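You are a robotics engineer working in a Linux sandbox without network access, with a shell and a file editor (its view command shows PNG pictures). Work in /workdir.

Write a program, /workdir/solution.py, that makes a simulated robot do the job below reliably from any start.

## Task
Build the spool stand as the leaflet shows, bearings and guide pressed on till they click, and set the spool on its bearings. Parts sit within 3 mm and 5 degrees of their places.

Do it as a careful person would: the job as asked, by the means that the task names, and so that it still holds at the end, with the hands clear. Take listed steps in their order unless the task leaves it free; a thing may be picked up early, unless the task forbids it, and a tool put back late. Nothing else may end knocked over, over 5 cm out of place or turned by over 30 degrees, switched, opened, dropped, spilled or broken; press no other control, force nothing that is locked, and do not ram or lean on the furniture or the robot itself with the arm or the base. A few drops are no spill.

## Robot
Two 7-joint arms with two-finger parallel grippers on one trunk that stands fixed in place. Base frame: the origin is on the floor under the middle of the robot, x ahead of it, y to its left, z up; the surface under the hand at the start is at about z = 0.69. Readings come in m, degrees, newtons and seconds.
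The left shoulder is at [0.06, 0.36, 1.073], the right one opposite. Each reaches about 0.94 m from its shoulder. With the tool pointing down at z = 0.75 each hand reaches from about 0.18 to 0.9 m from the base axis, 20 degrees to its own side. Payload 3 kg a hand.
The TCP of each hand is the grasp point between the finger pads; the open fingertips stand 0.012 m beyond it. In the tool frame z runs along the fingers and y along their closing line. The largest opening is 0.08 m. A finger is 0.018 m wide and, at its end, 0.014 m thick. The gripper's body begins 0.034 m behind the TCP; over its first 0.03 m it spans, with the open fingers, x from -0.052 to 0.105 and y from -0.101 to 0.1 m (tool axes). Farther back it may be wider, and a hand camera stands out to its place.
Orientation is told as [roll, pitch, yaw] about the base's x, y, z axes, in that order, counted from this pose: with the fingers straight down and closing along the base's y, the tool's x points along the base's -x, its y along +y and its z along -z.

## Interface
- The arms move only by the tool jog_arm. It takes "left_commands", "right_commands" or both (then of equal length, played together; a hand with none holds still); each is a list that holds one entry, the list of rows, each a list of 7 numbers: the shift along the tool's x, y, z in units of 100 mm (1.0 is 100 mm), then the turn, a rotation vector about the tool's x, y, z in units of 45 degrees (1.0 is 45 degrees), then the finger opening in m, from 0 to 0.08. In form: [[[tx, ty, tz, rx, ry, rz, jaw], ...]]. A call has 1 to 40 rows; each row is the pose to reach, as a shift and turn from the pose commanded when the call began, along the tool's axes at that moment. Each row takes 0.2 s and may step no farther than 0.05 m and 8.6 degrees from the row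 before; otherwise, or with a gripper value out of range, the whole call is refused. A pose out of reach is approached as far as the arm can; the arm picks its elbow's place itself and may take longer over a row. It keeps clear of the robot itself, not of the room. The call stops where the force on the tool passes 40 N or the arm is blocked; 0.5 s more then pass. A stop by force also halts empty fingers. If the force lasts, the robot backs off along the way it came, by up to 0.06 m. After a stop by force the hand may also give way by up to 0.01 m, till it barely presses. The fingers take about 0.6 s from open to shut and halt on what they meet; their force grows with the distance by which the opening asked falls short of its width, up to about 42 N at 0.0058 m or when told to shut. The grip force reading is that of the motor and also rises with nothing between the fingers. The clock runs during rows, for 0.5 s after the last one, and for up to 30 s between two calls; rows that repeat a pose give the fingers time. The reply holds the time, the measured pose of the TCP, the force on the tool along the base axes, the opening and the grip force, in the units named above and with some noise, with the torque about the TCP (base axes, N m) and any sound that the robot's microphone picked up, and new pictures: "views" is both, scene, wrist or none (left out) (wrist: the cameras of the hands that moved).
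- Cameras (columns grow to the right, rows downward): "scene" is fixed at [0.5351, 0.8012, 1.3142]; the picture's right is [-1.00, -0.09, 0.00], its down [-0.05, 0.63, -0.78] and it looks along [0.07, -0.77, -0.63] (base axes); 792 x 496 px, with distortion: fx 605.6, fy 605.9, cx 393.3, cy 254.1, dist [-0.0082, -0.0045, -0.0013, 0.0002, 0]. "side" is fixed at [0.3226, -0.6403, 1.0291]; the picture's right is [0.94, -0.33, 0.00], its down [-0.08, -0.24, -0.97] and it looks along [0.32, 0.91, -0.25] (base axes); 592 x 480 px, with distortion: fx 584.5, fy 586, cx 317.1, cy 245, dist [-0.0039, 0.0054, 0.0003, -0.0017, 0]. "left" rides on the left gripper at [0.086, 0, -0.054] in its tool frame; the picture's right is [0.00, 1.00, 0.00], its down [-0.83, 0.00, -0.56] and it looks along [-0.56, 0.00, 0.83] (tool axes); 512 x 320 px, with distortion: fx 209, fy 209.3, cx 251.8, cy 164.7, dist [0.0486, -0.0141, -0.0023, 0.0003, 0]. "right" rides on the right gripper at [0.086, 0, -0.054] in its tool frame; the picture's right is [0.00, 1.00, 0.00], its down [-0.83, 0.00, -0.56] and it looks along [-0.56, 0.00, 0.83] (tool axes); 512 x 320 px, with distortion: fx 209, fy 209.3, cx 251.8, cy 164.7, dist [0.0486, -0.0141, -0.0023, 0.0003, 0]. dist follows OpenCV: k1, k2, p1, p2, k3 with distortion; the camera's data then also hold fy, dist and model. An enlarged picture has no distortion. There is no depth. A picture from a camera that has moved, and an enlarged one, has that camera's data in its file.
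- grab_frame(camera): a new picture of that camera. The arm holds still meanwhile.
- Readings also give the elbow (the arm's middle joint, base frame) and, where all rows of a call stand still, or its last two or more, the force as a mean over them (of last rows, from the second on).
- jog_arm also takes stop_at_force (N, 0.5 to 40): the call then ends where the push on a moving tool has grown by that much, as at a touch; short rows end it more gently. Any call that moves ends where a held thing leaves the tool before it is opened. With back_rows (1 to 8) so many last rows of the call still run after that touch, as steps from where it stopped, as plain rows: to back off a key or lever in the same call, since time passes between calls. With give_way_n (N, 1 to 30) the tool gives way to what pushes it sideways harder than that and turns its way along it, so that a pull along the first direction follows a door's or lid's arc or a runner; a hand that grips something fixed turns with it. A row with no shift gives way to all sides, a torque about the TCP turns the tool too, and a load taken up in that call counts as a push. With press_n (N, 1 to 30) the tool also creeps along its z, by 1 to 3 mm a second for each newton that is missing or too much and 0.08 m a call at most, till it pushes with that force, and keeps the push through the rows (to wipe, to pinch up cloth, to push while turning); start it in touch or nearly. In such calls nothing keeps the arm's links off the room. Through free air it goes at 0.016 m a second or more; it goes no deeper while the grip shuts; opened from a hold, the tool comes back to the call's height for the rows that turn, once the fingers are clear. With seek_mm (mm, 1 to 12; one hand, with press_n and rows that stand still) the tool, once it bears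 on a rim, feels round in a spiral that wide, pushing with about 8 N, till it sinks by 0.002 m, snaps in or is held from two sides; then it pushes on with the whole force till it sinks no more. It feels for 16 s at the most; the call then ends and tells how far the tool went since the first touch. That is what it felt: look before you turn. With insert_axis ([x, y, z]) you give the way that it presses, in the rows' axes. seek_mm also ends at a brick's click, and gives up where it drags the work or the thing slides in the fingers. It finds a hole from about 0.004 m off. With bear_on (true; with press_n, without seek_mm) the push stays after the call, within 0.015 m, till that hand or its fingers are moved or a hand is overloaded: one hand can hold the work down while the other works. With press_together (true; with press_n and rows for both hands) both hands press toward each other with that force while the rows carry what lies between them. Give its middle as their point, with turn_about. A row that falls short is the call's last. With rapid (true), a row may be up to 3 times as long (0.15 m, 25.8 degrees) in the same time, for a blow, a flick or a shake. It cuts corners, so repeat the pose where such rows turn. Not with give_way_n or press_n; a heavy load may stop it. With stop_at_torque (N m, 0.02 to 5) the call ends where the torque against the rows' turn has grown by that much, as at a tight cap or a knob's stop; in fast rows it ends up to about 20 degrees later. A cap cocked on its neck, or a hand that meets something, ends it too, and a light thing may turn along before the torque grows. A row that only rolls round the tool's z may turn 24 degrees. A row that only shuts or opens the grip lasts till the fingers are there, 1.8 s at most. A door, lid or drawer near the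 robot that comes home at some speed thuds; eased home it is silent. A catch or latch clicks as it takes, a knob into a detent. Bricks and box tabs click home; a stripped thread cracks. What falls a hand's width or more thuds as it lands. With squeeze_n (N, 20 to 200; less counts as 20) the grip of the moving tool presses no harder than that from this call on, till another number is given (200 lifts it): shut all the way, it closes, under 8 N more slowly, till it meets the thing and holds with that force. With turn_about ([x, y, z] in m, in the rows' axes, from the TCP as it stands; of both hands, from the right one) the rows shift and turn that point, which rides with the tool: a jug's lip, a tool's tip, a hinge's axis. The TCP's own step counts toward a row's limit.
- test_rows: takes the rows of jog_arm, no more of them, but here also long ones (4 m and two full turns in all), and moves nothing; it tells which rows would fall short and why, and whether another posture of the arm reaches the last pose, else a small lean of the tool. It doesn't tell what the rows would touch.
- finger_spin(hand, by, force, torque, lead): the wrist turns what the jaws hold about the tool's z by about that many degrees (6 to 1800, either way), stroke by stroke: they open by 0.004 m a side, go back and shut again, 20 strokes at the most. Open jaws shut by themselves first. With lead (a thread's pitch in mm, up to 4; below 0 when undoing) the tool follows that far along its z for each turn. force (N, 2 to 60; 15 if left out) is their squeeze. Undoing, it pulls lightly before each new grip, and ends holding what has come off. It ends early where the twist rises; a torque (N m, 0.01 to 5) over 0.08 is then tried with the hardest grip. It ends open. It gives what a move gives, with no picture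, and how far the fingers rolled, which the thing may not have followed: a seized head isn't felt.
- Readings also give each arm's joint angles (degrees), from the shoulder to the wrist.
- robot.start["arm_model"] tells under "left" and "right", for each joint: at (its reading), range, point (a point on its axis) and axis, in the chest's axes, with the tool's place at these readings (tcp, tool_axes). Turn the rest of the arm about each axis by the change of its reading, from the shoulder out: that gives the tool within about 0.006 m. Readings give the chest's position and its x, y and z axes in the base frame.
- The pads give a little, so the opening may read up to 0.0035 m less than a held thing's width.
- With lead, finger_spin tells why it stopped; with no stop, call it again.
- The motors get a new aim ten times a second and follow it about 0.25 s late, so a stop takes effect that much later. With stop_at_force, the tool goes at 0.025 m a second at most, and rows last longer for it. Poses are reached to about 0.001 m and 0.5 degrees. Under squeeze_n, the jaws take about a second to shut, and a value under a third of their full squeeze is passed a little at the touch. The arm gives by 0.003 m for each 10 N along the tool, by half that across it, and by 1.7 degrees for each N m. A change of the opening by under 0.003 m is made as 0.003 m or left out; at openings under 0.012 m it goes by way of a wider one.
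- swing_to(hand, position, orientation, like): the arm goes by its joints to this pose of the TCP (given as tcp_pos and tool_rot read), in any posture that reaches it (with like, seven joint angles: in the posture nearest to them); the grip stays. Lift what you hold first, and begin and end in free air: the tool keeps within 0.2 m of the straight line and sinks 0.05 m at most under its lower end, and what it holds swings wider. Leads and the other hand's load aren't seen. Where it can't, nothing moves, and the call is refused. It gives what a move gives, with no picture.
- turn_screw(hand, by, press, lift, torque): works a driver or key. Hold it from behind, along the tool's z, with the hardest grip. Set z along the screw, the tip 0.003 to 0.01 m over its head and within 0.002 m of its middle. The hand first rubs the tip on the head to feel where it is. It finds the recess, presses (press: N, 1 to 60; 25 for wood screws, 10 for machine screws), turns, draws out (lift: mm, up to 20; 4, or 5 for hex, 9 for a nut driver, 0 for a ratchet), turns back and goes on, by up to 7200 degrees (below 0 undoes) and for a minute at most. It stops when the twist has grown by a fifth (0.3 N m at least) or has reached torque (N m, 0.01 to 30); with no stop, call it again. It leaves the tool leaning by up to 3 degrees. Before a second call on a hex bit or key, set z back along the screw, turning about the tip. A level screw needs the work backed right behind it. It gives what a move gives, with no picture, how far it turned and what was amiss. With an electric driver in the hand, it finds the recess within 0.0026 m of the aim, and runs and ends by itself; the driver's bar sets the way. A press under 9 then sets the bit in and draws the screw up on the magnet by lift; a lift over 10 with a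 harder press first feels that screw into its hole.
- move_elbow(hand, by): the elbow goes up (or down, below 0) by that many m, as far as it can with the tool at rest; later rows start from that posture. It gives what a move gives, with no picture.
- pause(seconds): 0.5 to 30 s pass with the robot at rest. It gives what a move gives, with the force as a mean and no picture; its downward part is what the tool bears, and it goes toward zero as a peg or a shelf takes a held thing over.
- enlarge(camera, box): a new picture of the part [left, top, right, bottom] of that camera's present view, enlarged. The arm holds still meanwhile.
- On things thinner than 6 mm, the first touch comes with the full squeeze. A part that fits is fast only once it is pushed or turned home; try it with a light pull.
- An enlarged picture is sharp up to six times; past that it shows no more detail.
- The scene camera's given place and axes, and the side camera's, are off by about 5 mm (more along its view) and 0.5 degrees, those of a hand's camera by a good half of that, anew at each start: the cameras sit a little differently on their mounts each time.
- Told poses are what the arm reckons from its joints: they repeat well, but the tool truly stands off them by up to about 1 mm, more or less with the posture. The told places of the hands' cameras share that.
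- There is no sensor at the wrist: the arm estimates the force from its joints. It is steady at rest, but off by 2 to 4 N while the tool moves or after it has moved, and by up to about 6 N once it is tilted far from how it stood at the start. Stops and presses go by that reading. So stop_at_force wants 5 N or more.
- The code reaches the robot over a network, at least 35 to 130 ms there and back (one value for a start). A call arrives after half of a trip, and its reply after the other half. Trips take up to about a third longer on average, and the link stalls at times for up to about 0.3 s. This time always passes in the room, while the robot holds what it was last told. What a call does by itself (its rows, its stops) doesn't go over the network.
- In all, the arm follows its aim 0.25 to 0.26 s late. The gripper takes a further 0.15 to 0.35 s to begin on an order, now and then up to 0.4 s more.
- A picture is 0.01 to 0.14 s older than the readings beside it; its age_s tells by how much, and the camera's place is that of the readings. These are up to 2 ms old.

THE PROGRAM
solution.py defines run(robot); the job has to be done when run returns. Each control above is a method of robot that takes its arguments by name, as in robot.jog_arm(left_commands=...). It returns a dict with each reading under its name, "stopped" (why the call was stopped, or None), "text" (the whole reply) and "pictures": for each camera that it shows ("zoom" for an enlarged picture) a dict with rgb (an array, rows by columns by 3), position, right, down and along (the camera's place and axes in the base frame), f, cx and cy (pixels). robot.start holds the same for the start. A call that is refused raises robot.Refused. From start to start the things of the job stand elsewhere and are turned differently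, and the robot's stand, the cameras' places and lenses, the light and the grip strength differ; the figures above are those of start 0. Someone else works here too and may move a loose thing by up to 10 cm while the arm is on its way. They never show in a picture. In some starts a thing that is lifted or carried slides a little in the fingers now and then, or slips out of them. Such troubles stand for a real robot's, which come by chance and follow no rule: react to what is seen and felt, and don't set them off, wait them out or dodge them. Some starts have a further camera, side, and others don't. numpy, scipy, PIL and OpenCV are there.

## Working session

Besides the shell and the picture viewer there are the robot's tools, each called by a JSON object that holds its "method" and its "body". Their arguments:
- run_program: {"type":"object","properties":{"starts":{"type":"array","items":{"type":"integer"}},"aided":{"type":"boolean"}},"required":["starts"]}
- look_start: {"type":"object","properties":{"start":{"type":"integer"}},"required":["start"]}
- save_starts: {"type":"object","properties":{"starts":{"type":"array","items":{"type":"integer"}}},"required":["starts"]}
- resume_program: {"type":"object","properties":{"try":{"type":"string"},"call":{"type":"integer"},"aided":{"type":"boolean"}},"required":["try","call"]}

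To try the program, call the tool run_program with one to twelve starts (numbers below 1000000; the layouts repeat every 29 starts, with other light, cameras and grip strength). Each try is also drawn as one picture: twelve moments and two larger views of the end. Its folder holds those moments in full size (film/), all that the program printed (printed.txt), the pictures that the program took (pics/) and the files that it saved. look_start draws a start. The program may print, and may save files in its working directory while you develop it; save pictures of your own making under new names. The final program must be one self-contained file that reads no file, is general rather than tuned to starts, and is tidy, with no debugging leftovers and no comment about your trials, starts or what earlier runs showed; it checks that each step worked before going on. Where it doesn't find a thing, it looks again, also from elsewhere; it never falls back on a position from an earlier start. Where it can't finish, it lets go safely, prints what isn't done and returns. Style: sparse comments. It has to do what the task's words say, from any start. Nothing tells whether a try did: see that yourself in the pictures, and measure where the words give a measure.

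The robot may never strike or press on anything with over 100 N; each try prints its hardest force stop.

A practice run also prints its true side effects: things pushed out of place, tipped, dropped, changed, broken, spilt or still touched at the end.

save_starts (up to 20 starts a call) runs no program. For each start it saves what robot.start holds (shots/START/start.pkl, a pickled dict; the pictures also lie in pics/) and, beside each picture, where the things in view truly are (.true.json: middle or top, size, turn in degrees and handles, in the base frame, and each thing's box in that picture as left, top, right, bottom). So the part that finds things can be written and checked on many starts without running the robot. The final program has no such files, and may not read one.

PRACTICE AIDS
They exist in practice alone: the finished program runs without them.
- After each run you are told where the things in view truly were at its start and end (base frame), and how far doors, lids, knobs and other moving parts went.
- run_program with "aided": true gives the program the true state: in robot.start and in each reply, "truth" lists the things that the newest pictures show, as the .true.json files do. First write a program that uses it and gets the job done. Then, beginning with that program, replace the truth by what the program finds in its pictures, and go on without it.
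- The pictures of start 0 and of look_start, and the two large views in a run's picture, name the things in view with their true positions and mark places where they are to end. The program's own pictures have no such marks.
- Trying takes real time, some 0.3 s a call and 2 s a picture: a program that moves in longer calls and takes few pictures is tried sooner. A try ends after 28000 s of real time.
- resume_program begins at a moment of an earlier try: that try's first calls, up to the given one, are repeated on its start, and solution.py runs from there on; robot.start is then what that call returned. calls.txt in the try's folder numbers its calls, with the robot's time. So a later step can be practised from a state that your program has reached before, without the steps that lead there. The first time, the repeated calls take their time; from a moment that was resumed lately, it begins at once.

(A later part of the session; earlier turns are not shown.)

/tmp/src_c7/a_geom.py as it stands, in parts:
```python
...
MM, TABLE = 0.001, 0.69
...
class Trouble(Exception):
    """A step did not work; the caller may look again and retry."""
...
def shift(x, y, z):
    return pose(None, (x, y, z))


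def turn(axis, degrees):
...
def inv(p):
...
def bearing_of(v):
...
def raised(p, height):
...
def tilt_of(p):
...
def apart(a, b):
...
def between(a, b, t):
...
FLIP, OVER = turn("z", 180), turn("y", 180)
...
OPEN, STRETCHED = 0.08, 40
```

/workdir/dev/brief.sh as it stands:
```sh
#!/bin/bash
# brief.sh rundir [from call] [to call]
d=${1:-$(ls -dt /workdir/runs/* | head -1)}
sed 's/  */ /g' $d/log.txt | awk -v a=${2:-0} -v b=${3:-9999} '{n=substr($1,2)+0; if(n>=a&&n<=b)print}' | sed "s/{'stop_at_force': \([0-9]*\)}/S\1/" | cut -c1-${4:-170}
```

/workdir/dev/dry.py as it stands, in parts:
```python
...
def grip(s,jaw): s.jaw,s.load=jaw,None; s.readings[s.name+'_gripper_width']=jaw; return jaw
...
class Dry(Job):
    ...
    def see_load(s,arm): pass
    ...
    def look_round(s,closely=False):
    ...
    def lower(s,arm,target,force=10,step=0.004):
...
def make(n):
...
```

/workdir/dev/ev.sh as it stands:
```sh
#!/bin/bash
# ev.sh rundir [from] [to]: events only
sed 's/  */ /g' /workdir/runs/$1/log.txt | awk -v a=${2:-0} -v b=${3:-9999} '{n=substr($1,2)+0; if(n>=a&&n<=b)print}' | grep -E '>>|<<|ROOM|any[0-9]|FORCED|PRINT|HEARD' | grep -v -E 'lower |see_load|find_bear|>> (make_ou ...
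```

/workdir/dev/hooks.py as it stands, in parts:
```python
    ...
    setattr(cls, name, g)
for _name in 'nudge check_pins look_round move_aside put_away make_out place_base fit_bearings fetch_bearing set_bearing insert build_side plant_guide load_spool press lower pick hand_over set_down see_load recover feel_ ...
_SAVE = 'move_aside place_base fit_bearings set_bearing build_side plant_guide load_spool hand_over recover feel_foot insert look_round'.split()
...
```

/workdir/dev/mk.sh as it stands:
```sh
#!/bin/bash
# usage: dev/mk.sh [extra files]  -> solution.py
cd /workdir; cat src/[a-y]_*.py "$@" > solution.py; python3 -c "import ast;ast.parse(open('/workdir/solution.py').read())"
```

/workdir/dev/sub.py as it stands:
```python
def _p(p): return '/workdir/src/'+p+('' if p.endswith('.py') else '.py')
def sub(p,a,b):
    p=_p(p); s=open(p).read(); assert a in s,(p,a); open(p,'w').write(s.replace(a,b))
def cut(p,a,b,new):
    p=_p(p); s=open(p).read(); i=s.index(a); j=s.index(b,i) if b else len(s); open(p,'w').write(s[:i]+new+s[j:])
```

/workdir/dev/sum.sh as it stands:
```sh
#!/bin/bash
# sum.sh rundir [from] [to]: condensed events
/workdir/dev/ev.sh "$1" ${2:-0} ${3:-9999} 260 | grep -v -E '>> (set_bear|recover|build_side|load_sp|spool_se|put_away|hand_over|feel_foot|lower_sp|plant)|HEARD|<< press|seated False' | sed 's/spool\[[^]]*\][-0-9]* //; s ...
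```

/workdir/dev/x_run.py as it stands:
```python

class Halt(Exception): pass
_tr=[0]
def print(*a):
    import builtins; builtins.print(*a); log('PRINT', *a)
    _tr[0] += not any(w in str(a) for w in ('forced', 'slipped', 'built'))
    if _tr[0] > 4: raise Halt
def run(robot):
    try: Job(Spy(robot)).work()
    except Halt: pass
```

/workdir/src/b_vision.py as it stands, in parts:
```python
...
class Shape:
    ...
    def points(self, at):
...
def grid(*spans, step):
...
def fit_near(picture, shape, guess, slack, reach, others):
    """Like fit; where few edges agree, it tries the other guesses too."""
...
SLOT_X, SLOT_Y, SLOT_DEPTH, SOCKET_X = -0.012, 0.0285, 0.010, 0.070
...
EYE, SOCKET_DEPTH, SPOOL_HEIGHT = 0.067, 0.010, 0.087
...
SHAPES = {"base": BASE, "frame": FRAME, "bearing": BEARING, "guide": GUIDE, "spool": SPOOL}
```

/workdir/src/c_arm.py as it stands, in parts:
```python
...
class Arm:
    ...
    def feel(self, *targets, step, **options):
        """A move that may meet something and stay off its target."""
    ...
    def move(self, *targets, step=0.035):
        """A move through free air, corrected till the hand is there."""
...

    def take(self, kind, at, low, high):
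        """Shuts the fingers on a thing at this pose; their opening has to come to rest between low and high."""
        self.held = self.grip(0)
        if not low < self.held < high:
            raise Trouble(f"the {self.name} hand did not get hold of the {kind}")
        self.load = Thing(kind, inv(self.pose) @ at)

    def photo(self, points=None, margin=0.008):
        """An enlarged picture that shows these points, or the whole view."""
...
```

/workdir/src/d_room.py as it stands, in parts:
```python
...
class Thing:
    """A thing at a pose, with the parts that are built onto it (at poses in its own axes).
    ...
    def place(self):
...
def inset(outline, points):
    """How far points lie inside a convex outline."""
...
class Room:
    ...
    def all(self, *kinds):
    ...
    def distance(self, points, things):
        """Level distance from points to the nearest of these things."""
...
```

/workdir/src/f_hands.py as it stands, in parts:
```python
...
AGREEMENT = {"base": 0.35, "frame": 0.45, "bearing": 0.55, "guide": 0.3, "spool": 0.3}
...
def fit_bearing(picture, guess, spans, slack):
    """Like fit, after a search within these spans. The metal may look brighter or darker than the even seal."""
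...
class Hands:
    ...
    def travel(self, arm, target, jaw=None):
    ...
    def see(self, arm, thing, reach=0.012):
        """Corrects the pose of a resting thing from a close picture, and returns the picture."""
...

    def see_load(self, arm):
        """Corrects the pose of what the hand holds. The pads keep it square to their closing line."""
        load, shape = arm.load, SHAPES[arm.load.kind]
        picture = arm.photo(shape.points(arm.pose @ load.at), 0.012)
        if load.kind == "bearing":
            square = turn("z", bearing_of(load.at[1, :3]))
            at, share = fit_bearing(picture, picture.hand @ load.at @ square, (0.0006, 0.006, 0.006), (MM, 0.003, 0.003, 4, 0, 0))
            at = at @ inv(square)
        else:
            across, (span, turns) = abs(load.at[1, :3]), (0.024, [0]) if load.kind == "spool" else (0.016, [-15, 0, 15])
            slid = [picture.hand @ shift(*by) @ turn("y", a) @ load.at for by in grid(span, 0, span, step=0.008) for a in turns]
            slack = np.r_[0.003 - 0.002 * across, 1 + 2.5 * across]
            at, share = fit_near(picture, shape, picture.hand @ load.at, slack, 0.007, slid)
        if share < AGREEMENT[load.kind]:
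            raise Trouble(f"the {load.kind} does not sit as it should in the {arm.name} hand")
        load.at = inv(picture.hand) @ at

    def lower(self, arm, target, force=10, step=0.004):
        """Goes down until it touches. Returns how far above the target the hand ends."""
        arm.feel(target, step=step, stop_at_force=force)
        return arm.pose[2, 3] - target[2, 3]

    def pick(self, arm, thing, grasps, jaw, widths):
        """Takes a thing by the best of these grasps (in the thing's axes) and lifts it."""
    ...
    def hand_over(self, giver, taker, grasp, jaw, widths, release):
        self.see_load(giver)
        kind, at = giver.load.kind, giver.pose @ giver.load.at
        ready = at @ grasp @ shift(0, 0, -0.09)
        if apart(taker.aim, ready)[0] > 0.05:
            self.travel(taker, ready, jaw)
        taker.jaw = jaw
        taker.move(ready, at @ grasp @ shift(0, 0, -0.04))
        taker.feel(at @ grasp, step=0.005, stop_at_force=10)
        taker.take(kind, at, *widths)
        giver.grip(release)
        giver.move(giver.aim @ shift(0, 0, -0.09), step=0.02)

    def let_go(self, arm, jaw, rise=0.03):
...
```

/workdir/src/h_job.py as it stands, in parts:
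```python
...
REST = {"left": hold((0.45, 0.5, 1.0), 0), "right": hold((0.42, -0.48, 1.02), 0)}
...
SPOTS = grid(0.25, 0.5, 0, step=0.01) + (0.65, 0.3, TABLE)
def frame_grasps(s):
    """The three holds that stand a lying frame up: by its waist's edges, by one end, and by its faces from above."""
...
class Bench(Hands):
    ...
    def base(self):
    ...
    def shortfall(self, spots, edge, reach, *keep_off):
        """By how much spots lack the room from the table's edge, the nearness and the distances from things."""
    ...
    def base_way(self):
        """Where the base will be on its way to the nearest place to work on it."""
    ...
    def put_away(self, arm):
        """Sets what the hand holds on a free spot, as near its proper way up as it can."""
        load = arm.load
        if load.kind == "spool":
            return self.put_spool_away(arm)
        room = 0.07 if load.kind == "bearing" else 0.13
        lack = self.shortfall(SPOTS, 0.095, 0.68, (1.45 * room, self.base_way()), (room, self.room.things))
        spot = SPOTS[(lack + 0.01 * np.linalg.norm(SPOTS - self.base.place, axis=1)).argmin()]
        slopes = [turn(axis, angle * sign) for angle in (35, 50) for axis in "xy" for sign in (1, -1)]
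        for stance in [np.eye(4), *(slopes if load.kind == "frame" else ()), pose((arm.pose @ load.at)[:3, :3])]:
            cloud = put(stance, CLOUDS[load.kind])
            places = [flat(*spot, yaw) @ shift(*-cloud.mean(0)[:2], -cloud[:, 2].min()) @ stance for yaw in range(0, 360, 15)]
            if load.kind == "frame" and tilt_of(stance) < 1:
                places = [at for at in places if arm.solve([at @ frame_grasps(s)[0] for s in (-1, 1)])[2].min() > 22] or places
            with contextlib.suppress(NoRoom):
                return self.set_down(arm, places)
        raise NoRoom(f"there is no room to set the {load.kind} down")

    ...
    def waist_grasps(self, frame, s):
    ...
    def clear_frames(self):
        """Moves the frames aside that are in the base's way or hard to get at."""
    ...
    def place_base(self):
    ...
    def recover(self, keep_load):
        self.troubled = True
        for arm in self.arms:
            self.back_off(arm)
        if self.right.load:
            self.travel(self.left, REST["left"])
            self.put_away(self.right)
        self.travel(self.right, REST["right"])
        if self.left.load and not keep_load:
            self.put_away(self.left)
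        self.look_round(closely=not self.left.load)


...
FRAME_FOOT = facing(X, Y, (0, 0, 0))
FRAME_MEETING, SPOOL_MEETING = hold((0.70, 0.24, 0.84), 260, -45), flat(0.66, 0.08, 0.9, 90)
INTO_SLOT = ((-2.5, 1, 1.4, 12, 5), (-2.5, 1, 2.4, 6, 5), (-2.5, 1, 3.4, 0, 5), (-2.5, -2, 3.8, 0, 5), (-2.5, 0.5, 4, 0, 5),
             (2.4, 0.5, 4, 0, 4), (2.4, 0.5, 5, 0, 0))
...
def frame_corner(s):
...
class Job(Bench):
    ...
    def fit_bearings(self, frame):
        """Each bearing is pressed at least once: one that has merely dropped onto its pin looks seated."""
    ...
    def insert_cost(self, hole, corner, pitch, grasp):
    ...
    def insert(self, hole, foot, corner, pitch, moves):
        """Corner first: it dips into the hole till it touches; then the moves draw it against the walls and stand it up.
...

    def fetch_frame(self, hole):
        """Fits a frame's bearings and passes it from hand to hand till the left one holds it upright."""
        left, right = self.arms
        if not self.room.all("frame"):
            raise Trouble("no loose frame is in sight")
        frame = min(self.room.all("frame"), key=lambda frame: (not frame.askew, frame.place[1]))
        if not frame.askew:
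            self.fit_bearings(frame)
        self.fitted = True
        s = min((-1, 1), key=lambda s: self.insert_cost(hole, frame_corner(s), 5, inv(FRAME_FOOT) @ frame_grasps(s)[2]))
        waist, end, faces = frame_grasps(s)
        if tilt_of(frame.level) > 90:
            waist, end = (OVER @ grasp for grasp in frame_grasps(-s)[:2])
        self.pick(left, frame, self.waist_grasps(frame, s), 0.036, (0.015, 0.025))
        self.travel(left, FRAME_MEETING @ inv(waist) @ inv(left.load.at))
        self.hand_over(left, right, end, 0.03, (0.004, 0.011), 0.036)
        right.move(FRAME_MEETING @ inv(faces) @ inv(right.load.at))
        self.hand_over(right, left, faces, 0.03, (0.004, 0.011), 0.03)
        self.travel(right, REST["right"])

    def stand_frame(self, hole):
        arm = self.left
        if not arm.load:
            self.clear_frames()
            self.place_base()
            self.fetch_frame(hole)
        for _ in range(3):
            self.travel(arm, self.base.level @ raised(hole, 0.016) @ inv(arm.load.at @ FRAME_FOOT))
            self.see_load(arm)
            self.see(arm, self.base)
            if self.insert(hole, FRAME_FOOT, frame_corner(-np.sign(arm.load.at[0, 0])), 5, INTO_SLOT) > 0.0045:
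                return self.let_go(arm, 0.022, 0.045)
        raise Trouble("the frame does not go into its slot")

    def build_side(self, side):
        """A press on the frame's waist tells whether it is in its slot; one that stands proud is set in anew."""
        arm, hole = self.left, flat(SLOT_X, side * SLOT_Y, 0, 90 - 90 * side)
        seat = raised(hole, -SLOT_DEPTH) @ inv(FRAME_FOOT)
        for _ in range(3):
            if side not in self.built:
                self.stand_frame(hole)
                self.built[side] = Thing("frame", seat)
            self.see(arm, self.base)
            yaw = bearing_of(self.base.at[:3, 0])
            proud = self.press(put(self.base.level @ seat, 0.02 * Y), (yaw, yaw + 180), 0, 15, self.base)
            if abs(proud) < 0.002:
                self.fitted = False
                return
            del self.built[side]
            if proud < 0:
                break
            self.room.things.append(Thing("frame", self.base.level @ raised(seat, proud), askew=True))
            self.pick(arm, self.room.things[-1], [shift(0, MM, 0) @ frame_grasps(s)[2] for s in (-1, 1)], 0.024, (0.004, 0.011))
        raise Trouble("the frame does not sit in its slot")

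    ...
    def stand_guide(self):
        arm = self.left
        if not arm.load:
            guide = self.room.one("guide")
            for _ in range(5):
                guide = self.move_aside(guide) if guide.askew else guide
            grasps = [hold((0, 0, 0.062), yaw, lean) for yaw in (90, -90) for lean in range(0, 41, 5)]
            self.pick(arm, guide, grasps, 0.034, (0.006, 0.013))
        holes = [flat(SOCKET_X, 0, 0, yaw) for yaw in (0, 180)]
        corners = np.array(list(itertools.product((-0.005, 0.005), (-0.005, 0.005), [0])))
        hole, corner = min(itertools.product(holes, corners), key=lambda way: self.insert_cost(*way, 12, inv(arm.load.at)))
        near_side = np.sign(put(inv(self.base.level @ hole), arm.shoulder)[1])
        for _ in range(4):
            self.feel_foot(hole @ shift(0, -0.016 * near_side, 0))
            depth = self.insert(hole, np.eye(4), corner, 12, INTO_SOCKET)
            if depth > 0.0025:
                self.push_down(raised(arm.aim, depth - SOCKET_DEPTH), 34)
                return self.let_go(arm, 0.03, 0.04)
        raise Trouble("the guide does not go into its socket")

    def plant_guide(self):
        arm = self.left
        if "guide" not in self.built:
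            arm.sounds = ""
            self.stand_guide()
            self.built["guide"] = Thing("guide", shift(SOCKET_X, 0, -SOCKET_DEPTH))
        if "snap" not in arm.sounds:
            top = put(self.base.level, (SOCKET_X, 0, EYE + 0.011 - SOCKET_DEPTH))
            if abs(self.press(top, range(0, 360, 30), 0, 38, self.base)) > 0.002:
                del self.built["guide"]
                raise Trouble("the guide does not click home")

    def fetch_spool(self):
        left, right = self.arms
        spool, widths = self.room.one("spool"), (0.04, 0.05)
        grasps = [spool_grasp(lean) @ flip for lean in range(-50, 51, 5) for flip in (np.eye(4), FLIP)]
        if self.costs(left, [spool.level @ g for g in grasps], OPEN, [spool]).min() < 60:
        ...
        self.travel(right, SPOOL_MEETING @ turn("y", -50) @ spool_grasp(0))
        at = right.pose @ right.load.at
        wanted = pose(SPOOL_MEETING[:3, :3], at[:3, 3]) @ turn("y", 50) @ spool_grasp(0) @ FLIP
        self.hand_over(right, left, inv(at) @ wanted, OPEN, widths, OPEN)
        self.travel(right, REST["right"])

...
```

```bash
cd /workdir/dev; cat > e1.py <<'E'
from sub import *
cut('f_hands','    def see_load(self, arm):','    def lower(self','''    def see_load(self, arm, eye=None):
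        """Corrects the pose of what the hand holds, by its own camera or another arm's. The pads keep it square."""
        load, shape = arm.load, SHAPES[arm.load.kind]
        picture = (eye or arm).photo(shape.points(arm.pose @ load.at), 0.012)
        hand = arm.pose if eye else picture.hand
        if load.kind == "bearing":
            square = turn("z", bearing_of(load.at[1, :3]))
            at, share = fit_bearing(picture, hand @ load.at @ square, (0.0006, 0.006, 0.006), (MM, 0.003, 0.003, 4, 0, 0))
            at = at @ inv(square)
        else:
            across, (span, turns) = abs(load.at[1, :3]), (0.024, [0]) if load.kind == "spool" else (0.016, [-15, 0, 15])
            slid = [hand @ shift(*by) @ turn("y", a) @ load.at for by in grid(span, 0, span, step=0.008) for a in turns]
            slack = np.r_[0.003 - 0.002 * across, 1 + 2.5 * across]
            at, share = fit_near(picture, shape, hand @ load.at, slack, 0.007, slid)
        if share < AGREEMENT[load.kind]:
            raise Trouble(f"the {load.kind} does not sit as it should in the {arm.name} hand")
        load.at = inv(hand) @ at

''')
sub('f_hands','''        self.see_load(giver)
        kind, at''','''        kind, at''')
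sub('h_job','''        self.hand_over(left, right, end, 0.03, (0.004, 0.011), 0.036)
        right.move(FRAME_MEETING @ inv(faces) @ inv(right.load.at))
''','''        self.see_load(left)
        self.hand_over(left, right, end, 0.03, (0.004, 0.011), 0.036)
        right.move(between(right.aim, FRAME_MEETING @ inv(faces) @ inv(right.load.at), 0.6))
        self.see_load(right, left)
        right.move(FRAME_MEETING @ inv(faces) @ inv(right.load.at))
''')
sub('h_job','''        self.hand_over(right, left, inv(at) @ wanted, OPEN''','''        grasp = inv(at) @ wanted
        self.see_load(right)
        self.hand_over(right, left, grasp, OPEN''')
sub('h_job','''> 0.0045:
                return self.let_go''','''> 0.0045:
                arm.feel(raised(arm.aim, 0.003), step=0.003)
                return self.let_go''')
sub('h_job','''        for _ in range(3):
            if side not in self.built:
''','''        for frame in self.room.all("frame"):
            off = inv(self.base.level @ seat) @ frame.at
            if off[1, 1] > 0.9 and np.linalg.norm(off[:3, 3]) < 0.018:
                self.room.things.remove(frame)
                self.built[side] = Thing("frame", seat)
        for _ in range(3):
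            if side not in self.built:
''')
sub('h_job','''            if depth > 0.0025:
''','''            if depth > 0.0025:
                self.built["guide"] = Thing("guide", shift(SOCKET_X, 0, -SOCKET_DEPTH))
''')
sub('h_job','''            self.stand_guide()
            self.built["guide"] = Thing("guide", shift(SOCKET_X, 0, -SOCKET_DEPTH))
''','''            self.stand_guide()
''')
E
python3 e1.py; cat dry.py
```

```text
from off import *
import time
ROOMS=pickle.load(open('/workdir/dev/rooms.pkl','rb'))
def _set(a,p):
    q=a.solve(p)[0][0]; t=p@inv(DOWN)
    a.readings[a.name+'_tcp_pos']=p[:3,3]; a.readings[a.name+'_tool_rot']=Rotation.from_matrix(t[:3,:3]).as_euler('xyz',degrees=True); a.readings[a.name+'_joint angles']=q; a.aim=p
def play(s,path,**o):
    r=s.solve(path[-1])[2][0]
    if r<-3: raise Trouble(f'{s.name} unreachable {np.round(path[-1][:3,3]*1000)} {r:.0f} q{s.solve(path[-1])[0][0].astype(int)} from {s.read("joint angles").astype(int)}')
    _set(s,path[-1]); return False
Arm.play=play
def grip(s,jaw): s.jaw,s.load=jaw,None; s.readings[s.name+'_gripper_width']=jaw; return jaw
Arm.grip=grip
def take(s,kind,at,low,high): s.held=s.grip((low+high)/2); s.load=Thing(kind,inv(s.pose)@at)
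Arm.take=take
Arm.lift_elbow=lambda s:None
class Dry(Job):
    pend=None
    def see(s,arm,thing,reach=0): pass
    def see_load(s,arm): pass
    def calibrate(s): pass
    def make_out(s,thing):
        middle=thing.cloud.mean(0); tools = [hold((*middle[:2], TABLE), yaw, lean) @ shift(0, 0, -0.17) for lean in (0, 20, 40) for yaw in range(0, 360, 30)]
        s.travel(s.left, tools[s.best(s.left, tools, OPEN)], OPEN)
    def look_round(s,closely=False):
        for arm in s.arms: s.travel(arm, hold(OVERVIEW[arm.name], 0), OPEN)
        s.travel(s.right, REST['right'])
        if _way: s.base.at=shift(*_way.pop())@s.base.at; s.notes.append('tow')
        s.base.parts=s.built.values()
        if closely:
            for f in s.room.all('frame'): s.make_out(f)
    def lower(s,arm,target,force=10,step=0.004):
        arm.feel(target,step=step); f=sys._getframe(1).f_code.co_name
        return {'feel_foot':0.012,'insert':0.002,'push_down':0.004+force*0.0006}.get(f,0)
    def check_pins(s,frame):
        arm, tools = s.left, [raised(frame.level @ frame_grasps(k)[0], 0.05) for k in (-1, 1)]
        s.travel(arm, tools[s.best(arm, tools, OPEN)], OPEN)
        done=getattr(frame,'done',False); frame.done=True; frame.points=frame_cloud([done]*2)
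        return [0,0] if done else [None,None]
    def nudge(s,t): s.notes.append('nudge'); super().nudge(t)
    def move_aside(s,t): s.notes.append('aside'); return super().move_aside(t)
    def spool_seated(s): return apart(s.room.one('spool').at,s.seat)[0]<0.04
_way=[]; _tow=plan_tow
def plan_tow(*a):
    h,w=_tow(*a); _way[:]=[w]; return h,w
import lib; lib.plan_tow=plan_tow
def make(n):
    j=Dry(Fake(n,{'readings':{}})); j.notes=[]; top,things=ROOMS[n]; j.room.top=top; j.room.things=[Thing(k,a.copy()) for k,a in things]
    for f in j.room.all('frame'): f.points=frame_cloud((False,False))
    return j
def disturb(j,kind,rng):
    t=j.room.all(kind)[rng.integers(len(j.room.all(kind)))]; others=[o for o in j.room.things if o is not t]
    for _ in range(200):
        d=heading(rng.uniform(0,360))*rng.uniform(0.06,0.1); c=t.cloud+d
        low=[o for o in others if o.kind!='leaflet']; lf=j.room.one('leaflet').cloud
        if j.room.distance(c,low).min()>0.012 and inset(j.room.top,c).min()>0.015 and cKDTree(lf).query(c)[0].min()>0.015 and put(inv(j.room.one('leaflet').at),c)[:,0].max()<0:
            t.at=shift(*d)@t.at; return f'{kind}->{np.round(t.place[:2]*1000).astype(int)}'
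    return 'none'
def go(n,kind,seed):
    j=make(n); rng=np.random.default_rng(seed*100+n); _way.clear(); t0=time.time()
    what=disturb(j,kind,rng) if kind!='-' else ''
    res='ok'
    try:
        j.look_round(kind=='frame')
        for name,step in (('f1',lambda:j.build_side(1)),('f2',lambda:j.build_side(-1)),('guide',j.plant_guide),('spool',j.load_spool)):
            step()
    except Trouble as e:
        import traceback
        res=f'FAIL {name if "name" in dir() else ""} {e} @'+'/'.join(f.name for f in traceback.extract_tb(e.__traceback__)[2:])
    print(n,seed,what,res,*j.notes,f'{time.time()-t0:.0f}s',flush=True); return j
if __name__=='__main__':
    for seed in map(int,sys.argv[2].split(',')):
        for n in (map(int,sys.argv[3:]) if sys.argv[3:] else range(29)): go(n,sys.argv[1],seed)
```

```bash
cd /workdir/dev; cat > e1.py <<'E'
from sub import *
sub('h_job','''        grasp = inv(at) @ wanted
        self.see_load(right)
        self.hand_over(right, left, grasp, OPEN''','''        self.hand_over(right, left, inv(at) @ wanted, OPEN''')
sub('h_job','''        at = right.pose @ right.load.at
''','''        self.see_load(right)
        at = right.pose @ right.load.at
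''')
sub('h_job','''        lack = self.shortfall(SPOTS, 0.095, 0.68, (1.45 * room, self.base_way()), (room, self.room.things))
''','''        lack = self.shortfall(SPOTS, 0.095, 0.68, (1.45 * room, self.base_way()), (room, self.room.things))
        lack += 3 * (np.linalg.norm((SPOTS - arm.shoulder)[:, :2], axis=1) - 0.8).clip(0)
''')
E
python3 e1.py; sed -i 's/def see_load(s,arm): pass/def see_load(s,arm,eye=None): pass/' dry.py
cat > t_right.py <<'E'
from dry import *
class Stop(Exception): pass
def ho(s,giver,taker,*a):
    if giver is s.right and giver.load.kind=='frame' and len(s.built)==WHICH: raise Stop
    return Job.hand_over(s,giver,taker,*a)
Dry.hand_over=ho
for n in range(0,29,int(sys.argv[1])):
  for WHICH in (0,1):
    j=make(n); _way=[]
    try:
        j.look_round(); j.build_side(1); j.build_side(-1)
    except Stop: pass
    try:
        j.travel(j.left,REST['left']); j.put_away(j.right); t=j.room.things[-1]
        print(n,WHICH,'ok',np.round(t.place*1000),round(tilt_of(t.at)),'gap',round(j.room.distance(t.cloud,j.room.things[:-1]).min()*1000),'edge',round(inset(j.room.top,t.cloud).min()*1000),flush=True)
    except Trouble as e: print(n,WHICH,'FAIL',e,flush=True)
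E
timeout 560 python3 t_right.py 2
```

```text
0 0 ok [535. 305. 728.] 35 gap 117 edge 25
0 1 ok [545. 295. 728.] 35 gap 105 edge 35
2 0 ok [684. -99. 728.] 35 gap 47 edge 124
2 1 ok [658. -64. 728.] 35 gap 21 edge 104
4 0 ok [708.   4. 728.] 35 gap 31 edge 105
4 1 ok [701.  54. 728.] 35 gap 29 edge 101
6 0 ok [661.  -7. 728.] 35 gap 49 edge 172
6 1 ok [691.  33. 728.] 35 gap 52 edge 175
8 0 ok [624. 151. 728.] 35 gap 44 edge 14
8 1 ok [585. 181. 728.] 35 gap 75 edge -10
10 0 ok [648.  -4. 728.] 35 gap 0 edge 94
10 1 ok [641. -54. 728.] 35 gap 0 edge 90
12 0 ok [ 584. -109.  728.] 35 gap 11 edge -30
12 1 ok [537. -89. 728.] 35 gap 8 edge -44
14 0 ok [565. 285. 728.] 35 gap 73 edge 3
14 1 ok [515. 285. 728.] 35 gap 90 edge -2
16 0 ok [685. 105. 728.] 35 gap 64 edge 164
16 1 ok [731.  86. 728.] 35 gap 58 edge 160
18 0 ok [688.  34. 728.] 35 gap 15 edge 133
18 1 ok [681.  84. 728.] 35 gap 11 edge 129
20 0 ok [630.   6. 739.] 50 gap 50 edge 77
20 1 ok [654. -35. 739.] 50 gap 61 edge 82
22 0 ok [754. -49. 728.] 35 gap 23 edge 92
22 1 ok [728. -14. 728.] 35 gap 1 edge 72
24 0 ok [741.  45. 739.] 50 gap 58 edge 130
24 1 ok [695.  65. 728.] 35 gap 59 edge 130
26 0 ok [685.  75. 728.] 35 gap 25 edge 22
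26 1 ok [657. 111. 728.] 35 gap 6 edge 28
28 0 ok [ 553. -149.  728.] 35 gap 55 edge -14
28 1 ok [ 553. -149.  728.] 35 gap 55 edge -14
```

```bash
cd /workdir/dev; sed -i 's/axis=1) - 0.8).clip(0)$/axis=1) - 0.87).clip(0)/' ../src/h_job.py; grep -n '0.87' ../src/h_job.py; timeout 560 python3 t_right.py 2 | cut -c1-70
```

```text
213:        lack += 3 * (np.linalg.norm((SPOTS - arm.shoulder)[:, :2], axis=1) - 0.87).clip(0)
0 0 ok [566. 358. 728.] 35 gap 86 edge 63
0 1 ok [566. 358. 728.] 35 gap 125 edge 63
2 0 ok [574. 351. 728.] 35 gap 86 edge 15
2 1 ok [525. 365. 728.] 35 gap 93 edge 11
4 0 ok [708.   4. 728.] 35 gap 31 edge 105
4 1 ok [701.  54. 728.] 35 gap 29 edge 101
6 0 ok [661.  -7. 728.] 35 gap 49 edge 172
6 1 ok [691.  33. 728.] 35 gap 52 edge 175
8 0 ok [624. 151. 728.] 35 gap 44 edge 14
8 1 ok [585. 181. 728.] 35 gap 75 edge -10
10 0 ok [525. 365. 728.] 35 gap 108 edge 11
10 1 ok [584. 341. 728.] 35 gap 87 edge 25
12 0 ok [584. 341. 728.] 35 gap 76 edge -32
12 1 ok [535. 355. 728.] 35 gap 81 edge -36
14 0 ok [594. 331. 728.] 35 gap 109 edge 32
14 1 ok [545. 345. 728.] 35 gap 116 edge 28
16 0 ok [695. 115. 728.] 35 gap 73 edge 174
16 1 ok [741.  96. 728.] 35 gap 67 edge 170
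18 0 ok [554. 361. 728.] 35 gap 117 edge -8
18 1 ok [515. 365. 728.] 35 gap 108 edge -2
20 0 ok [630.   6. 739.] 50 gap 50 edge 77
20 1 ok [654. -35. 739.] 50 gap 61 edge 82
22 0 ok [754. -49. 728.] 35 gap 23 edge 92
22 1 ok [728. -14. 728.] 35 gap 1 edge 72
24 0 ok [741.  45. 739.] 50 gap 58 edge 130
24 1 ok [695.  65. 728.] 35 gap 59 edge 130
26 0 ok [685.  75. 728.] 35 gap 25 edge 22
26 1 ok [657. 111. 728.] 35 gap 6 edge 28
28 0 ok [ 553. -149.  728.] 35 gap 55 edge -14
28 1 ok [ 553. -149.  728.] 35 gap 55 edge -14
```

```bash
cd /workdir/dev; cat > e1.py <<'E'
from sub import *
cut('h_job','    def fetch_frame(self, hole):','    def build_side(','''    def fetch_frame(self, hole):
        """Fits a frame's bearings, lifts it and passes it to the right hand."""
        left, right = self.arms
        if not self.room.all("frame"):
            raise Trouble("no loose frame is in sight")
        frame = min(self.room.all("frame"), key=lambda frame: (not frame.askew, frame.place[1]))
        if not frame.askew:
            self.fit_bearings(frame)
        self.fitted = True
        s = min((-1, 1), key=lambda s: self.insert_cost(hole, frame_corner(s), 5, inv(FRAME_FOOT) @ frame_grasps(s)[2]))
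        waist, end = frame_grasps(s)[:2] if tilt_of(frame.level) < 90 else (OVER @ g for g in frame_grasps(-s)[:2])
        self.pick(left, frame, self.waist_grasps(frame, s), 0.036, (0.015, 0.025))
        self.travel(left, FRAME_MEETING @ inv(waist) @ inv(left.load.at))
        self.see_load(left)
        self.hand_over(left, right, end, 0.03, (0.004, 0.011), 0.036)

    def pass_frame_back(self):
        """The right hand turns the frame for the left one to take upright. Half-way, the left camera sees its face."""
        left, right = self.arms
        faces = frame_grasps(np.sign(inv(right.load.at)[0, 3]))[2]
        left.move(FRAME_MEETING @ shift(0, 0, -0.09))
        right.move(FRAME_MEETING @ inv(faces) @ turn("x", -36) @ inv(right.load.at))
        self.see_load(right, left)
        right.move(FRAME_MEETING @ inv(faces) @ inv(right.load.at))
        self.hand_over(right, left, faces, 0.03, (0.004, 0.011), 0.03)
        self.travel(right, REST["right"])

    def stand_frame(self, hole):
        arm = self.left
        if not (arm.load or self.right.load):
            self.clear_frames()
            self.place_base()
            self.fetch_frame(hole)
        if not arm.load:
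            self.pass_frame_back()
        for _ in range(3):
            self.travel(arm, self.base.level @ raised(hole, 0.016) @ inv(arm.load.at @ FRAME_FOOT))
            self.see_load(arm)
            self.see(arm, self.base)
            if self.insert(hole, FRAME_FOOT, frame_corner(-np.sign(arm.load.at[0, 0])), 5, INTO_SLOT) > 0.0045:
                arm.feel(raised(arm.aim, 0.003), step=0.003)
                return self.let_go(arm, 0.022, 0.045)
        raise Trouble("the frame does not go into its slot")

''')
sub('h_job','''        if self.right.load:
            self.travel(self.left, REST["left"])
''','''        if self.right.load:
            if self.right.load.kind == "frame":
                return
            self.travel(self.left, REST["left"])
''')
E
python3 e1.py; cat > t_x.py <<'E'
from lib import *
for s in (-1,1):
    waist,end,faces=frame_grasps(s)
    for a in (36,-36): print(s,a,apart(inv(waist),inv(faces)@turn('x',a))[1])
    print(np.sign(end[0,3]), np.sign((OVER@frame_grasps(-s)[1])[0,3]))
E
python3 t_x.py; cat x_drop.py
```

```text
-1 36 126.0
-1 -36 54.000000000000014
-1.0 -1.0
1 36 126.0
1 -36 54.000000000000014
1.0 1.0

# forced drops (practice only): DROPS[kind] = (how many, most rows after the grip)
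_rng = np.random.default_rng(int(_time.time()))
_left = {k: v[0] for k, v in DROPS.items()}; _rows = {}
_take = Arm.take
def take(self, kind, *a):
    _take(self, kind, *a)
    if not _rows.get('kind') == kind or _rows['n'] is None:
        _rows.update(kind=kind, n=int(_rng.integers(3, DROPS[kind][1])) if _left.get(kind, 0) > 0 and _rng.random() < DROPS[kind][2] else None)
Arm.take = take
_play2 = Arm.play
def play2(self, path, **o):
    if self.load and _rows.get('n') is not None and self.load.kind == _rows['kind']:
        if _rows['n'] < len(path):
            n, kind = max(1, _rows['n']), self.load.kind; _rows['n'] = None; _left[kind] -= 1
            path = path[:n + 4][-999:]; head, path = path[:max(0, len(path) - 20)], path[max(0, len(path) - 20):]
            if head: _play2(self, head)
            back = inv(self.aim); steps = [untwist(back @ p) for p in path]
            rows = [[*map(float, s[:3] * 10), *map(float, np.degrees(s[3:]) / 45), 0.0 if k < len(steps) - 4 else min(0.08, self.held + 0.016)] for k, s in enumerate(steps)]
            rows[-1][6] = min(0.08, self.held + 0.016)
            reply = self.robot.jog_arm(**{self.name + '_commands': [rows + rows[-1:] * 3]}); self.readings.update(reply)
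            self.aim, self.load, self.jaw = (self.pose if reply['stopped'] else path[-1]), None, rows[-1][6]
            log('FORCED DROP', kind, P(self.pose))
            raise Trouble(f'forced drop of the {kind}')
        _rows['n'] -= len(path)
    return _play2(self, path, **o)
Arm.play = play2
_lg = Job.let_go
def _let_go(self, *a): _rows['n'] = None; return _lg(self, *a)
Job.let_go = _let_go
TRIES = 14
```

```bash
cd /workdir; cat > dev/x_force.py <<'E'

_f = dict(take=1, slot=1, guide=1)
_take0 = Arm.take
def _take1(self, kind, at, low, high):
    if kind == 'frame' and self.name == 'left' and high < 0.012 and _f['take']:
        _f['take'] -= 1; self.grip(0); raise Trouble('forced miss')
    return _take0(self, kind, at, low, high)
Arm.take = _take1
_lg0 = Job.let_go
def _lg1(self, arm, jaw, rise=0.03):
    if jaw == 0.022 and 1 in self.built and _f['slot']:
        _f['slot'] -= 1; arm.grip(jaw); raise Trouble('forced stop in slot')
    if rise == 0.04 and _f['guide']:
        _f['guide'] -= 1; arm.grip(jaw); raise Trouble('forced stop at guide')
    return _lg0(self, arm, jaw, rise)
Job.let_go = _lg1
E
sed -i 's/fetch_frame spool_seated/fetch_frame pass_frame_back spool_seated/' dev/hooks.py; dev/mk.sh dev/hooks.py dev/x_force.py dev/x_run.py
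```

```text
(no output)
```

{"method": "run_program", "body": {"starts": [48,49], "aided": true}}

```text
start 48: the program ran to its end; ended at 605 s after 274 calls; force stops 1, the hardest at 44 N; side effects: sp frame1 is still touched; picture: runs/052_start48/film.png
truly, at the start (base frame, m): stand base middle [0.818, 0.196, 0.698], turned 108.0 degrees; side frame middle [0.618, 0.299, 0.699], turned -107.0 degrees; side frame middle [0.707, 0.276, 0.699], turned 87.0 degrees; sample spool middle [0.819, -0.039, 0.766], turned 4.0 degrees; ball bearing middle [0.635, 0.161, 0.705], turned -74.0 degrees; ball bearing middle [0.65, 0.11, 0.705], turned -74.0 degrees; ball bearing middle [0.665, 0.059, 0.705], turned -74.0 degrees; ball bearing middle [0.679, 0.008, 0.705], turned -74.0 degrees; filament guide middle [0.694, -0.043, 0.733], turned -74.0 degrees; peg board middle [0.665, 0.059, 0.699], turned -74.0 degrees; spool cradle middle [0.819, -0.039, 0.698], turned 4.0 degrees
truly, at the end (base frame, m): stand base middle [0.663, 0.334, 0.698], turned 109.0 degrees; side frame middle [0.646, 0.315, 0.721], turned 109.0 degrees; side frame middle [0.697, 0.323, 0.811], turned -71.0 degrees; sample spool middle [0.819, -0.039, 0.766], turned 4.0 degrees; ball bearing middle [0.663, 0.277, 0.724], turned 102.0 degrees; ball bearing middle [0.636, 0.356, 0.724], turned 102.0 degrees; ball bearing middle [0.681, 0.362, 0.807], turned 116.0 degrees; ball bearing middle [0.706, 0.283, 0.823], turned 97.0 degrees; filament guide middle [0.694, -0.043, 0.733], turned -74.0 degrees; peg board middle [0.665, 0.059, 0.699], turned -74.0 degrees; leaflet middle [1.007, 0.122, 0.823], turned -90.0 degrees; spool cradle middle [0.819, -0.039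, 0.698], turned 4.0 degrees
the first frame: forced miss
the second frame: the left arm was stopped: stopped in row 4 (left hand): the force on the tool passed its limit at 44 N (the readings are from after the stop); the commanded pose is now the measured one
the second frame: there is no room to set the frame down
the second frame: there is no room to set the frame down
the second frame: there is no room to set the frame down
the second frame: there is no room to set the frame down

start 49: the program ran to its end; ended at 1394 s after 594 calls; force stops 0; side effects: none; picture: runs/052_start49/film.png
truly, at the start (base frame, m): stand base middle [0.698, 0.027, 0.698], turned 23.0 degrees; side frame middle [0.608, 0.337, 0.699], turned -94.0 degrees; side frame middle [0.649, 0.198, 0.699], turned -43.0 degrees; sample spool middle [0.646, -0.133, 0.766], turned 11.0 degrees; ball bearing middle [0.518, 0.059, 0.705], turned -87.0 degrees; ball bearing middle [0.521, 0.006, 0.705], turned -87.0 degrees; ball bearing middle [0.524, -0.047, 0.705], turned -87.0 degrees; ball bearing middle [0.527, -0.1, 0.705], turned -87.0 degrees; filament guide middle [0.529, -0.153, 0.733], turned -87.0 degrees; spool cradle middle [0.646, -0.133, 0.698], turned 11.0 degrees; peg board middle [0.524, -0.047, 0.699], turned -87.0 degrees; roller middle [0.765, -0.539, 0.749], turned -90.0 degrees; roller middle [0.771, -0.591, 0.749], turned -90.0 degrees
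truly, at the end (base frame, m): stand base middle [0.63, 0.203, 0.698], turned 34.0 degrees; side frame middle [0.607, 0.216, 0.721], turned 34.0 degrees; side frame middle [0.633, 0.176, 0.721], turned -146.0 degrees; sample spool middle [0.619, 0.197, 0.793], turned 34.0 degrees; ball bearing middle [0.574, 0.189, 0.724], turned 34.0 degrees; ball bearing middle [0.643, 0.236, 0.724], turned 34.0 degrees; ball bearing middle [0.666, 0.203, 0.724], turned -146.0 degrees; ball bearing middle [0.596, 0.156, 0.724], turned -146.0 degrees; filament guide middle [0.687, 0.242, 0.735], turned 34.0 degrees; roller middle [0.765, -0.539, 0.749], turned -90.0 degrees
the first frame: the frame is not where it was
the first frame: the frame slipped out of the left hand
the first frame: the frame slipped out of the left hand
the first frame: forced miss
the second frame: forced stop in slot
the guide: forced stop at guide
The stand is built and carries the spool.
```

```bash
cd /workdir; dev/sum.sh 052_start48 | tail -12 | cut -c1-120; dev/brief.sh runs/052_start48 240 264 200 | grep -v 'blue share'; grep -A1 'see_load right' runs/052*/log.txt | grep fit | cut -c1-170
```

```text
[172] >> pick left bearing 0.04 
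[194] >> pick left bearing 0.04 
[217] >> check_pins frame
[221] << gaps [-0.76, 0.92]
[221] >> pick left frame 0.036 
[239] >> pass_frame_back
[252] << near 0.67 0.79 [ 0.01 19.84]
[258] PRINT the second frame: the left arm was stopped: stopped in row 4 (left hand): the force on the tool passed its l
[262] PRINT the second frame: there is no room to set the frame down
[266] PRINT the second frame: there is no room to set the frame down
[270] PRINT the second frame: there is no room to set the frame down
[274] PRINT the second frame: there is no room to set the frame down
[240] jog l t=545.4 [711.3 303. 903.8] [ 0.3 -45.2 -100.1] F [0.2 1.3 0.4] w 0.0362 q [ 16 93 -124] 
[241] jog r t=548.0 [691.5 180.6 874.4] [ 30.5 -34.9 33.9] F [ 2.3 1.1 -1.7] w 0.0076 q [ 11 73 -50] 
[241] >> see_load right left
[242] fit75 orange share 0.82 [694.88 214.54 837.47] rpy[ 54.1 -45.13 -100.37] moved [0.19 0.58 0.6 ] [ 0.15 -0.29 0.08]
[243] jog r t=550.3 [691.1 181.1 873.9] [ 0.4 -45.1 79.9] F [ 1.7 -2.2 -1. ] w 0.0076 q [ 17 73 -83] 
[243] >> hand_over right left 0.03 0.03
[244] jog l t=551.9 [705.3 267.1 868.3] [ -0.1 -44.8 -99.8] F [-0.2 0.3 1.3] w 0.0301 q [ 17 95 -125] 
[245] jog l t=554.3 [700.6 239.8 839.4] [ -0.1 -44.8 -99.8] F [1.4 0.8 0.8] w 0.0301 q [ 18 96 -125] S10 
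[246] jog l t=555.9 [700.5 239.9 839.4] [ -0.1 -44.8 -99.8] F [0.2 1.2 0.8] w 0.0076 q [ 18 96 -125] 
[247] jog r t=557.5 [691.4 181.2 874.5] [ 0.3 -45.1 79.8] F [ 2.9 -0.5 -1.5] w 0.0297 q [ 17 73 -83] 
[248] jog r t=559.5 [679.8 118.6 937.5] [ 0.4 -45.2 79.8] F [ 1.3 -0.6 -0.7] w 0.0297 q [ 18 89 -88] 
[249] jog r t=568.1 [ 420.2 -480.4 1020.3] [0.1 0.2 0.1] F [ 2.5 0.1 -0.1] w 0.0297 q [ -3 152 -17] 
[250] jog r t=568.9 [ 420.2 -480.3 1020.3] [0.1 0.2 0.1] F [ 2.5 0.1 -0.1] w 0.0297 q [ -3 153 -17] 
[251] jog l t=572.8 [693.8 336.1 742.9] [ 0. 0.1 -72.7] F [0.2 1. 0.1] w 0.0076 q [-10 104 -80] 
[251] >> see_load left
[252] fit76 orange share 0.67 [698.31 321.1 725.03] rpy[ 89.99 -1.19 -72.69] moved [-0.73 3. -0.22] [0.07 0.01 1.02]
[252] << near 0.67 0.79 [ 0.01 19.84]
[252] fit77 orange share 0.76 [699.28 317.88 736.12] rpy[ 89.34 20.33 -72.82] moved [0.37 0.06 0.34] [-0.87 -0.14 -0.68]
[253] >> insert 5 
[254] jog l t=578.2 [694.9 338. 722.7] [-12.2 -23.5 -68.1] F [ 1.3 1.9 16.9] w 0.0076 q [ 7 97 -99] 
[254] off [4.4 1.5 8.4] 1.3
[255] mov l t=579.1 [694.9 338. 722.6] [-12.3 -23.6 -68. ] F [ 1.1 1.9 16.5] w 0.0076 q [ 7 97 -100] {'hand': 'left', 'by': 0.2} left hand out of reach, approached as far as the arm can: row 1
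[256] jog l t=580.7 [694.6 338. 722.5] [-12.2 -23.6 -68.2] F [ 5.1 1.9 29.9] w 0.0076 q [ 7 97 -100] 
[256] off [4.1 1.5 8.2] 1.2
[257] mov l t=581.6 [694.6 338. 722.5] [-12.2 -23.7 -68.2] F [ 4.9 2. 29.9] w 0.0076 q [ 7 97 -100] {'hand': 'left', 'by': 0.2} left hand out of reach, approached as far as the arm can: row 1
[258] jog l t=582.9 [695.7 338.1 723.2] [-12.1 -23.7 -68.4] F [-0.8 0.5 5.6] w 0.0076 q [ 6 97 -101] stopped in row 4 (left hand): the force on the tool passed its limit at 44 N (the readings are from
[258] !! insert the left arm was stopped: stopped in row 4 (left hand): the force on the tool passed its limit at 44 N (the readings are from after the stop); the commanded pose is now the measured on
[258] !! build_side the left arm was stopped: stopped in row 4 (left hand): the force on the tool passed its limit at 44 N (the readings are from after the stop); the commanded pose is now the measure
[258] PRINT the second frame: the left arm was stopped: stopped in row 4 (left hand): the force on the tool passed its limit at 44 N (the readings are from after the stop); the commanded pose is now t
[258] >> recover False
[259] jog l t=584.7 [694.7 338.6 741. ] [-12.1 -24. -68.1] F [0.4 1. 0.7] w 0.0076 q [ 6 98 -100] 
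[260] mov l t=585.6 [694.7 338.3 740.9] [-12.1 -24. -68.1] F [0.4 0.9 0.7] w 0.0076 q [ 6 98 -100] {'hand': 'left', 'by': 0.2} left hand out of reach, approached as far as the arm can: row 1
[261] mov r t=586.4 [ 420.2 -480.3 1020.3] [0.1 0.2 0.1] F [ 1.6 -0.7 0.7] w 0.0297 q [ -3 153 -17] {'hand': 'right', 'by': 0.2} right hand out of reach, approached as far as the arm can: row 1
[262] jog r t=588.0 [ 420.2 -480.3 1020.3] [0.1 0.2 0.1] F [ 1.6 -0.7 0.8] w 0.0297 q [ -3 153 -17] 
[262] >> put_away left
[262] >> set_down left 
[262] !! set_down the left hand has no room there
[262] >> set_down left 
[262] !! set_down the left hand has no room there
[262] >> set_down left 
[262] !! set_down the left hand has no room there
[262] >> set_down left 
[262] !! set_down the left hand has no room there
[262] >> set_down left 
[262] !! set_down the left hand has no room there
[262] >> set_down left 
[262] !! set_down the left hand has no room there
[262] >> set_down left 
[262] !! set_down the left hand has no room there
[262] >> set_down left 
[262] !! set_down the left hand has no room there
[262] >> set_down left 
[262] !! set_down the left hand has no room there
[262] >> set_down left 
[262] !! set_down the left hand has no room there
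[262] !! put_away there is no room to set the frame down
[262] !! recover there is no room to set the frame down
[262] PRINT the second frame: there is no room to set the frame down
[262] >> recover False
[263] jog l t=590.6 [695.7 338.6 761. ] [-12.1 -24. -68.1] F [0.6 0.5 0.2] w 0.0076 q [ 6 99 -99] 
[264] mov l t=591.5 [695.7 338.5 761.1] [-12.1 -24. -68.1] F [0.6 0.7 0.2] w 0.0076 q [ 6 99 -99] {'hand': 'left', 'by': 0.2} left hand out of reach, approached as far as the arm can: row 1
runs/052_start48/log.txt-[131] fit45 orange share 0.80 [695.42 213.24 835.94] rpy[53.78 45.05 80.11] moved [-0.27 -1.08 -1.14] [0.02 0.19 0.  ]
runs/052_start48/log.txt-[143] fit46 orange share 0.80 [695.04 215.08 836.58] rpy[54.7  45.62 79.98] moved [0.13 0.56 0.12] [ 0.28  0.17 -0.32]
runs/052_start48/log.txt-[242] fit75 orange share 0.82 [694.88 214.54 837.47] rpy[  54.1   -45.13 -100.37] moved [0.19 0.58 0.6 ] [ 0.15 -0.29  0.08]
runs/052_start49/log.txt-[348] fit111 orange share 0.84 [696.06 214.92 837.33] rpy[54.   44.69 80.14] moved [ 0.2  -0.01  0.24] [ 0.07 -0.02  0.24]
runs/052_start49/log.txt-[361] fit112 orange share 0.83 [696.25 214.25 837.63] rpy[53.82 45.13 79.62] moved [-0.01 -0.24  0.42] [ 0.32  0.02 -0.18]
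runs/052_start49/log.txt-[460] fit145 orange share 0.83 [695.37 214.86 836.19] rpy[54.03 44.89 80.29] moved [ 0.34  0.02 -0.23] [ 0.06 -0.11  0.34]
```

View /workdir/runs/052_start48/film.png

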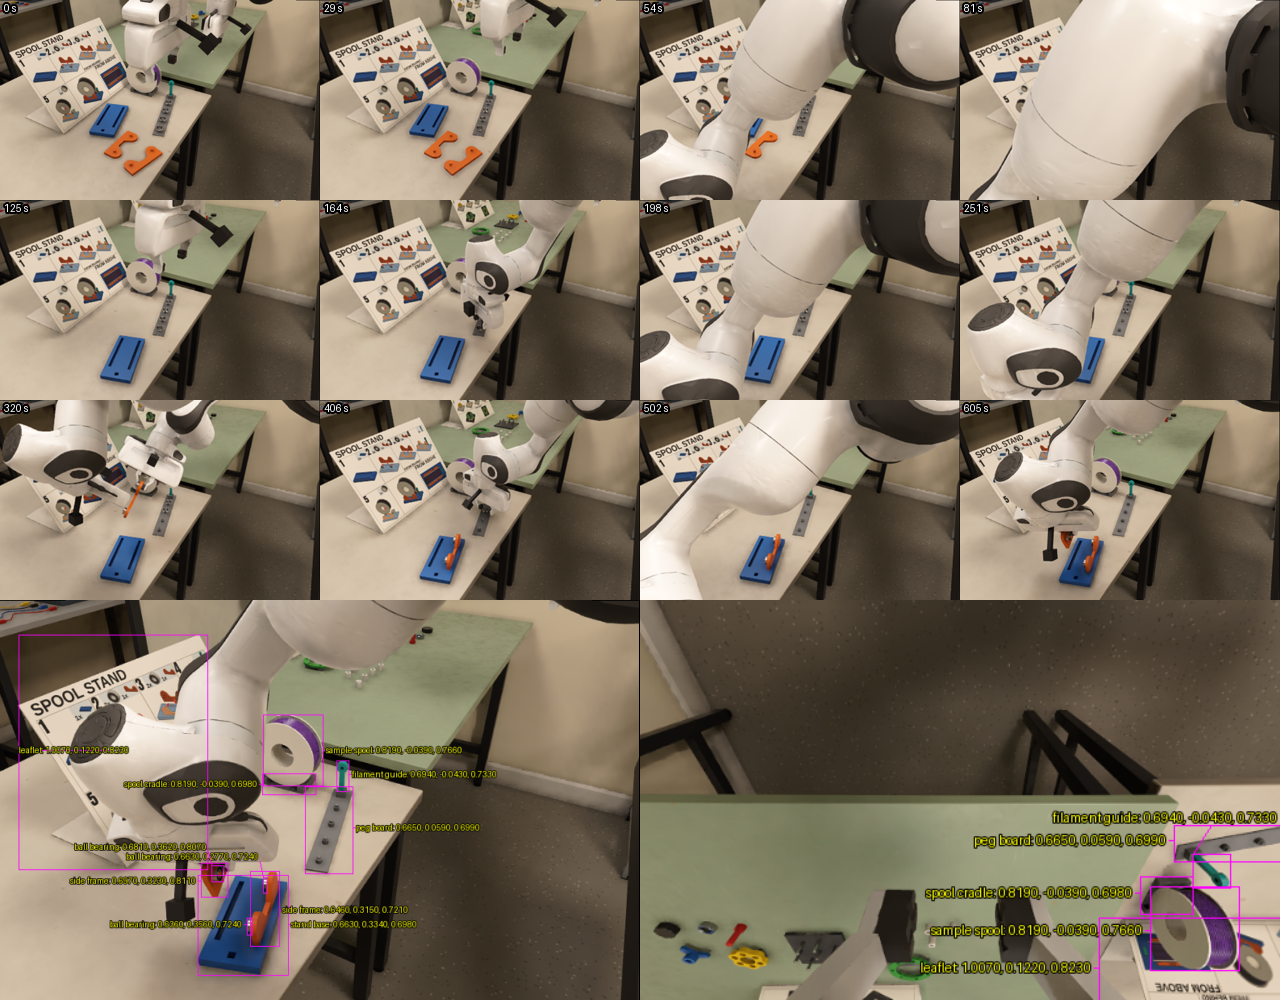

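```bash
cd /workdir; python3 dev/mont.py /tmp/m.png 2 1.2 runs/052_start48/fit076_0.jpg runs/052_start48/fit077_0.jpg runs/052_start48/fit075_0.jpg runs/051_start46/fit060_0.jpg; grep 'orange edge' /tmp/edge.txt | awk '$5<0.7'
```

```text
042_start19 109 orange edge 0.45 0.49 [0.02 1.69] 
042_start19 120 orange edge 0.56 0.57 [ 0.01 11.73] 
042_start19 131 orange edge 0.60 0.60 [0. 0.] 
046_start25 124 orange edge 0.68 0.83 [0.   2.43] <<<
046_start27 76 orange edge 0.68 0.75 [0.   1.84] 
051_start48 72 orange edge 0.69 0.76 [0.   1.52] 
```

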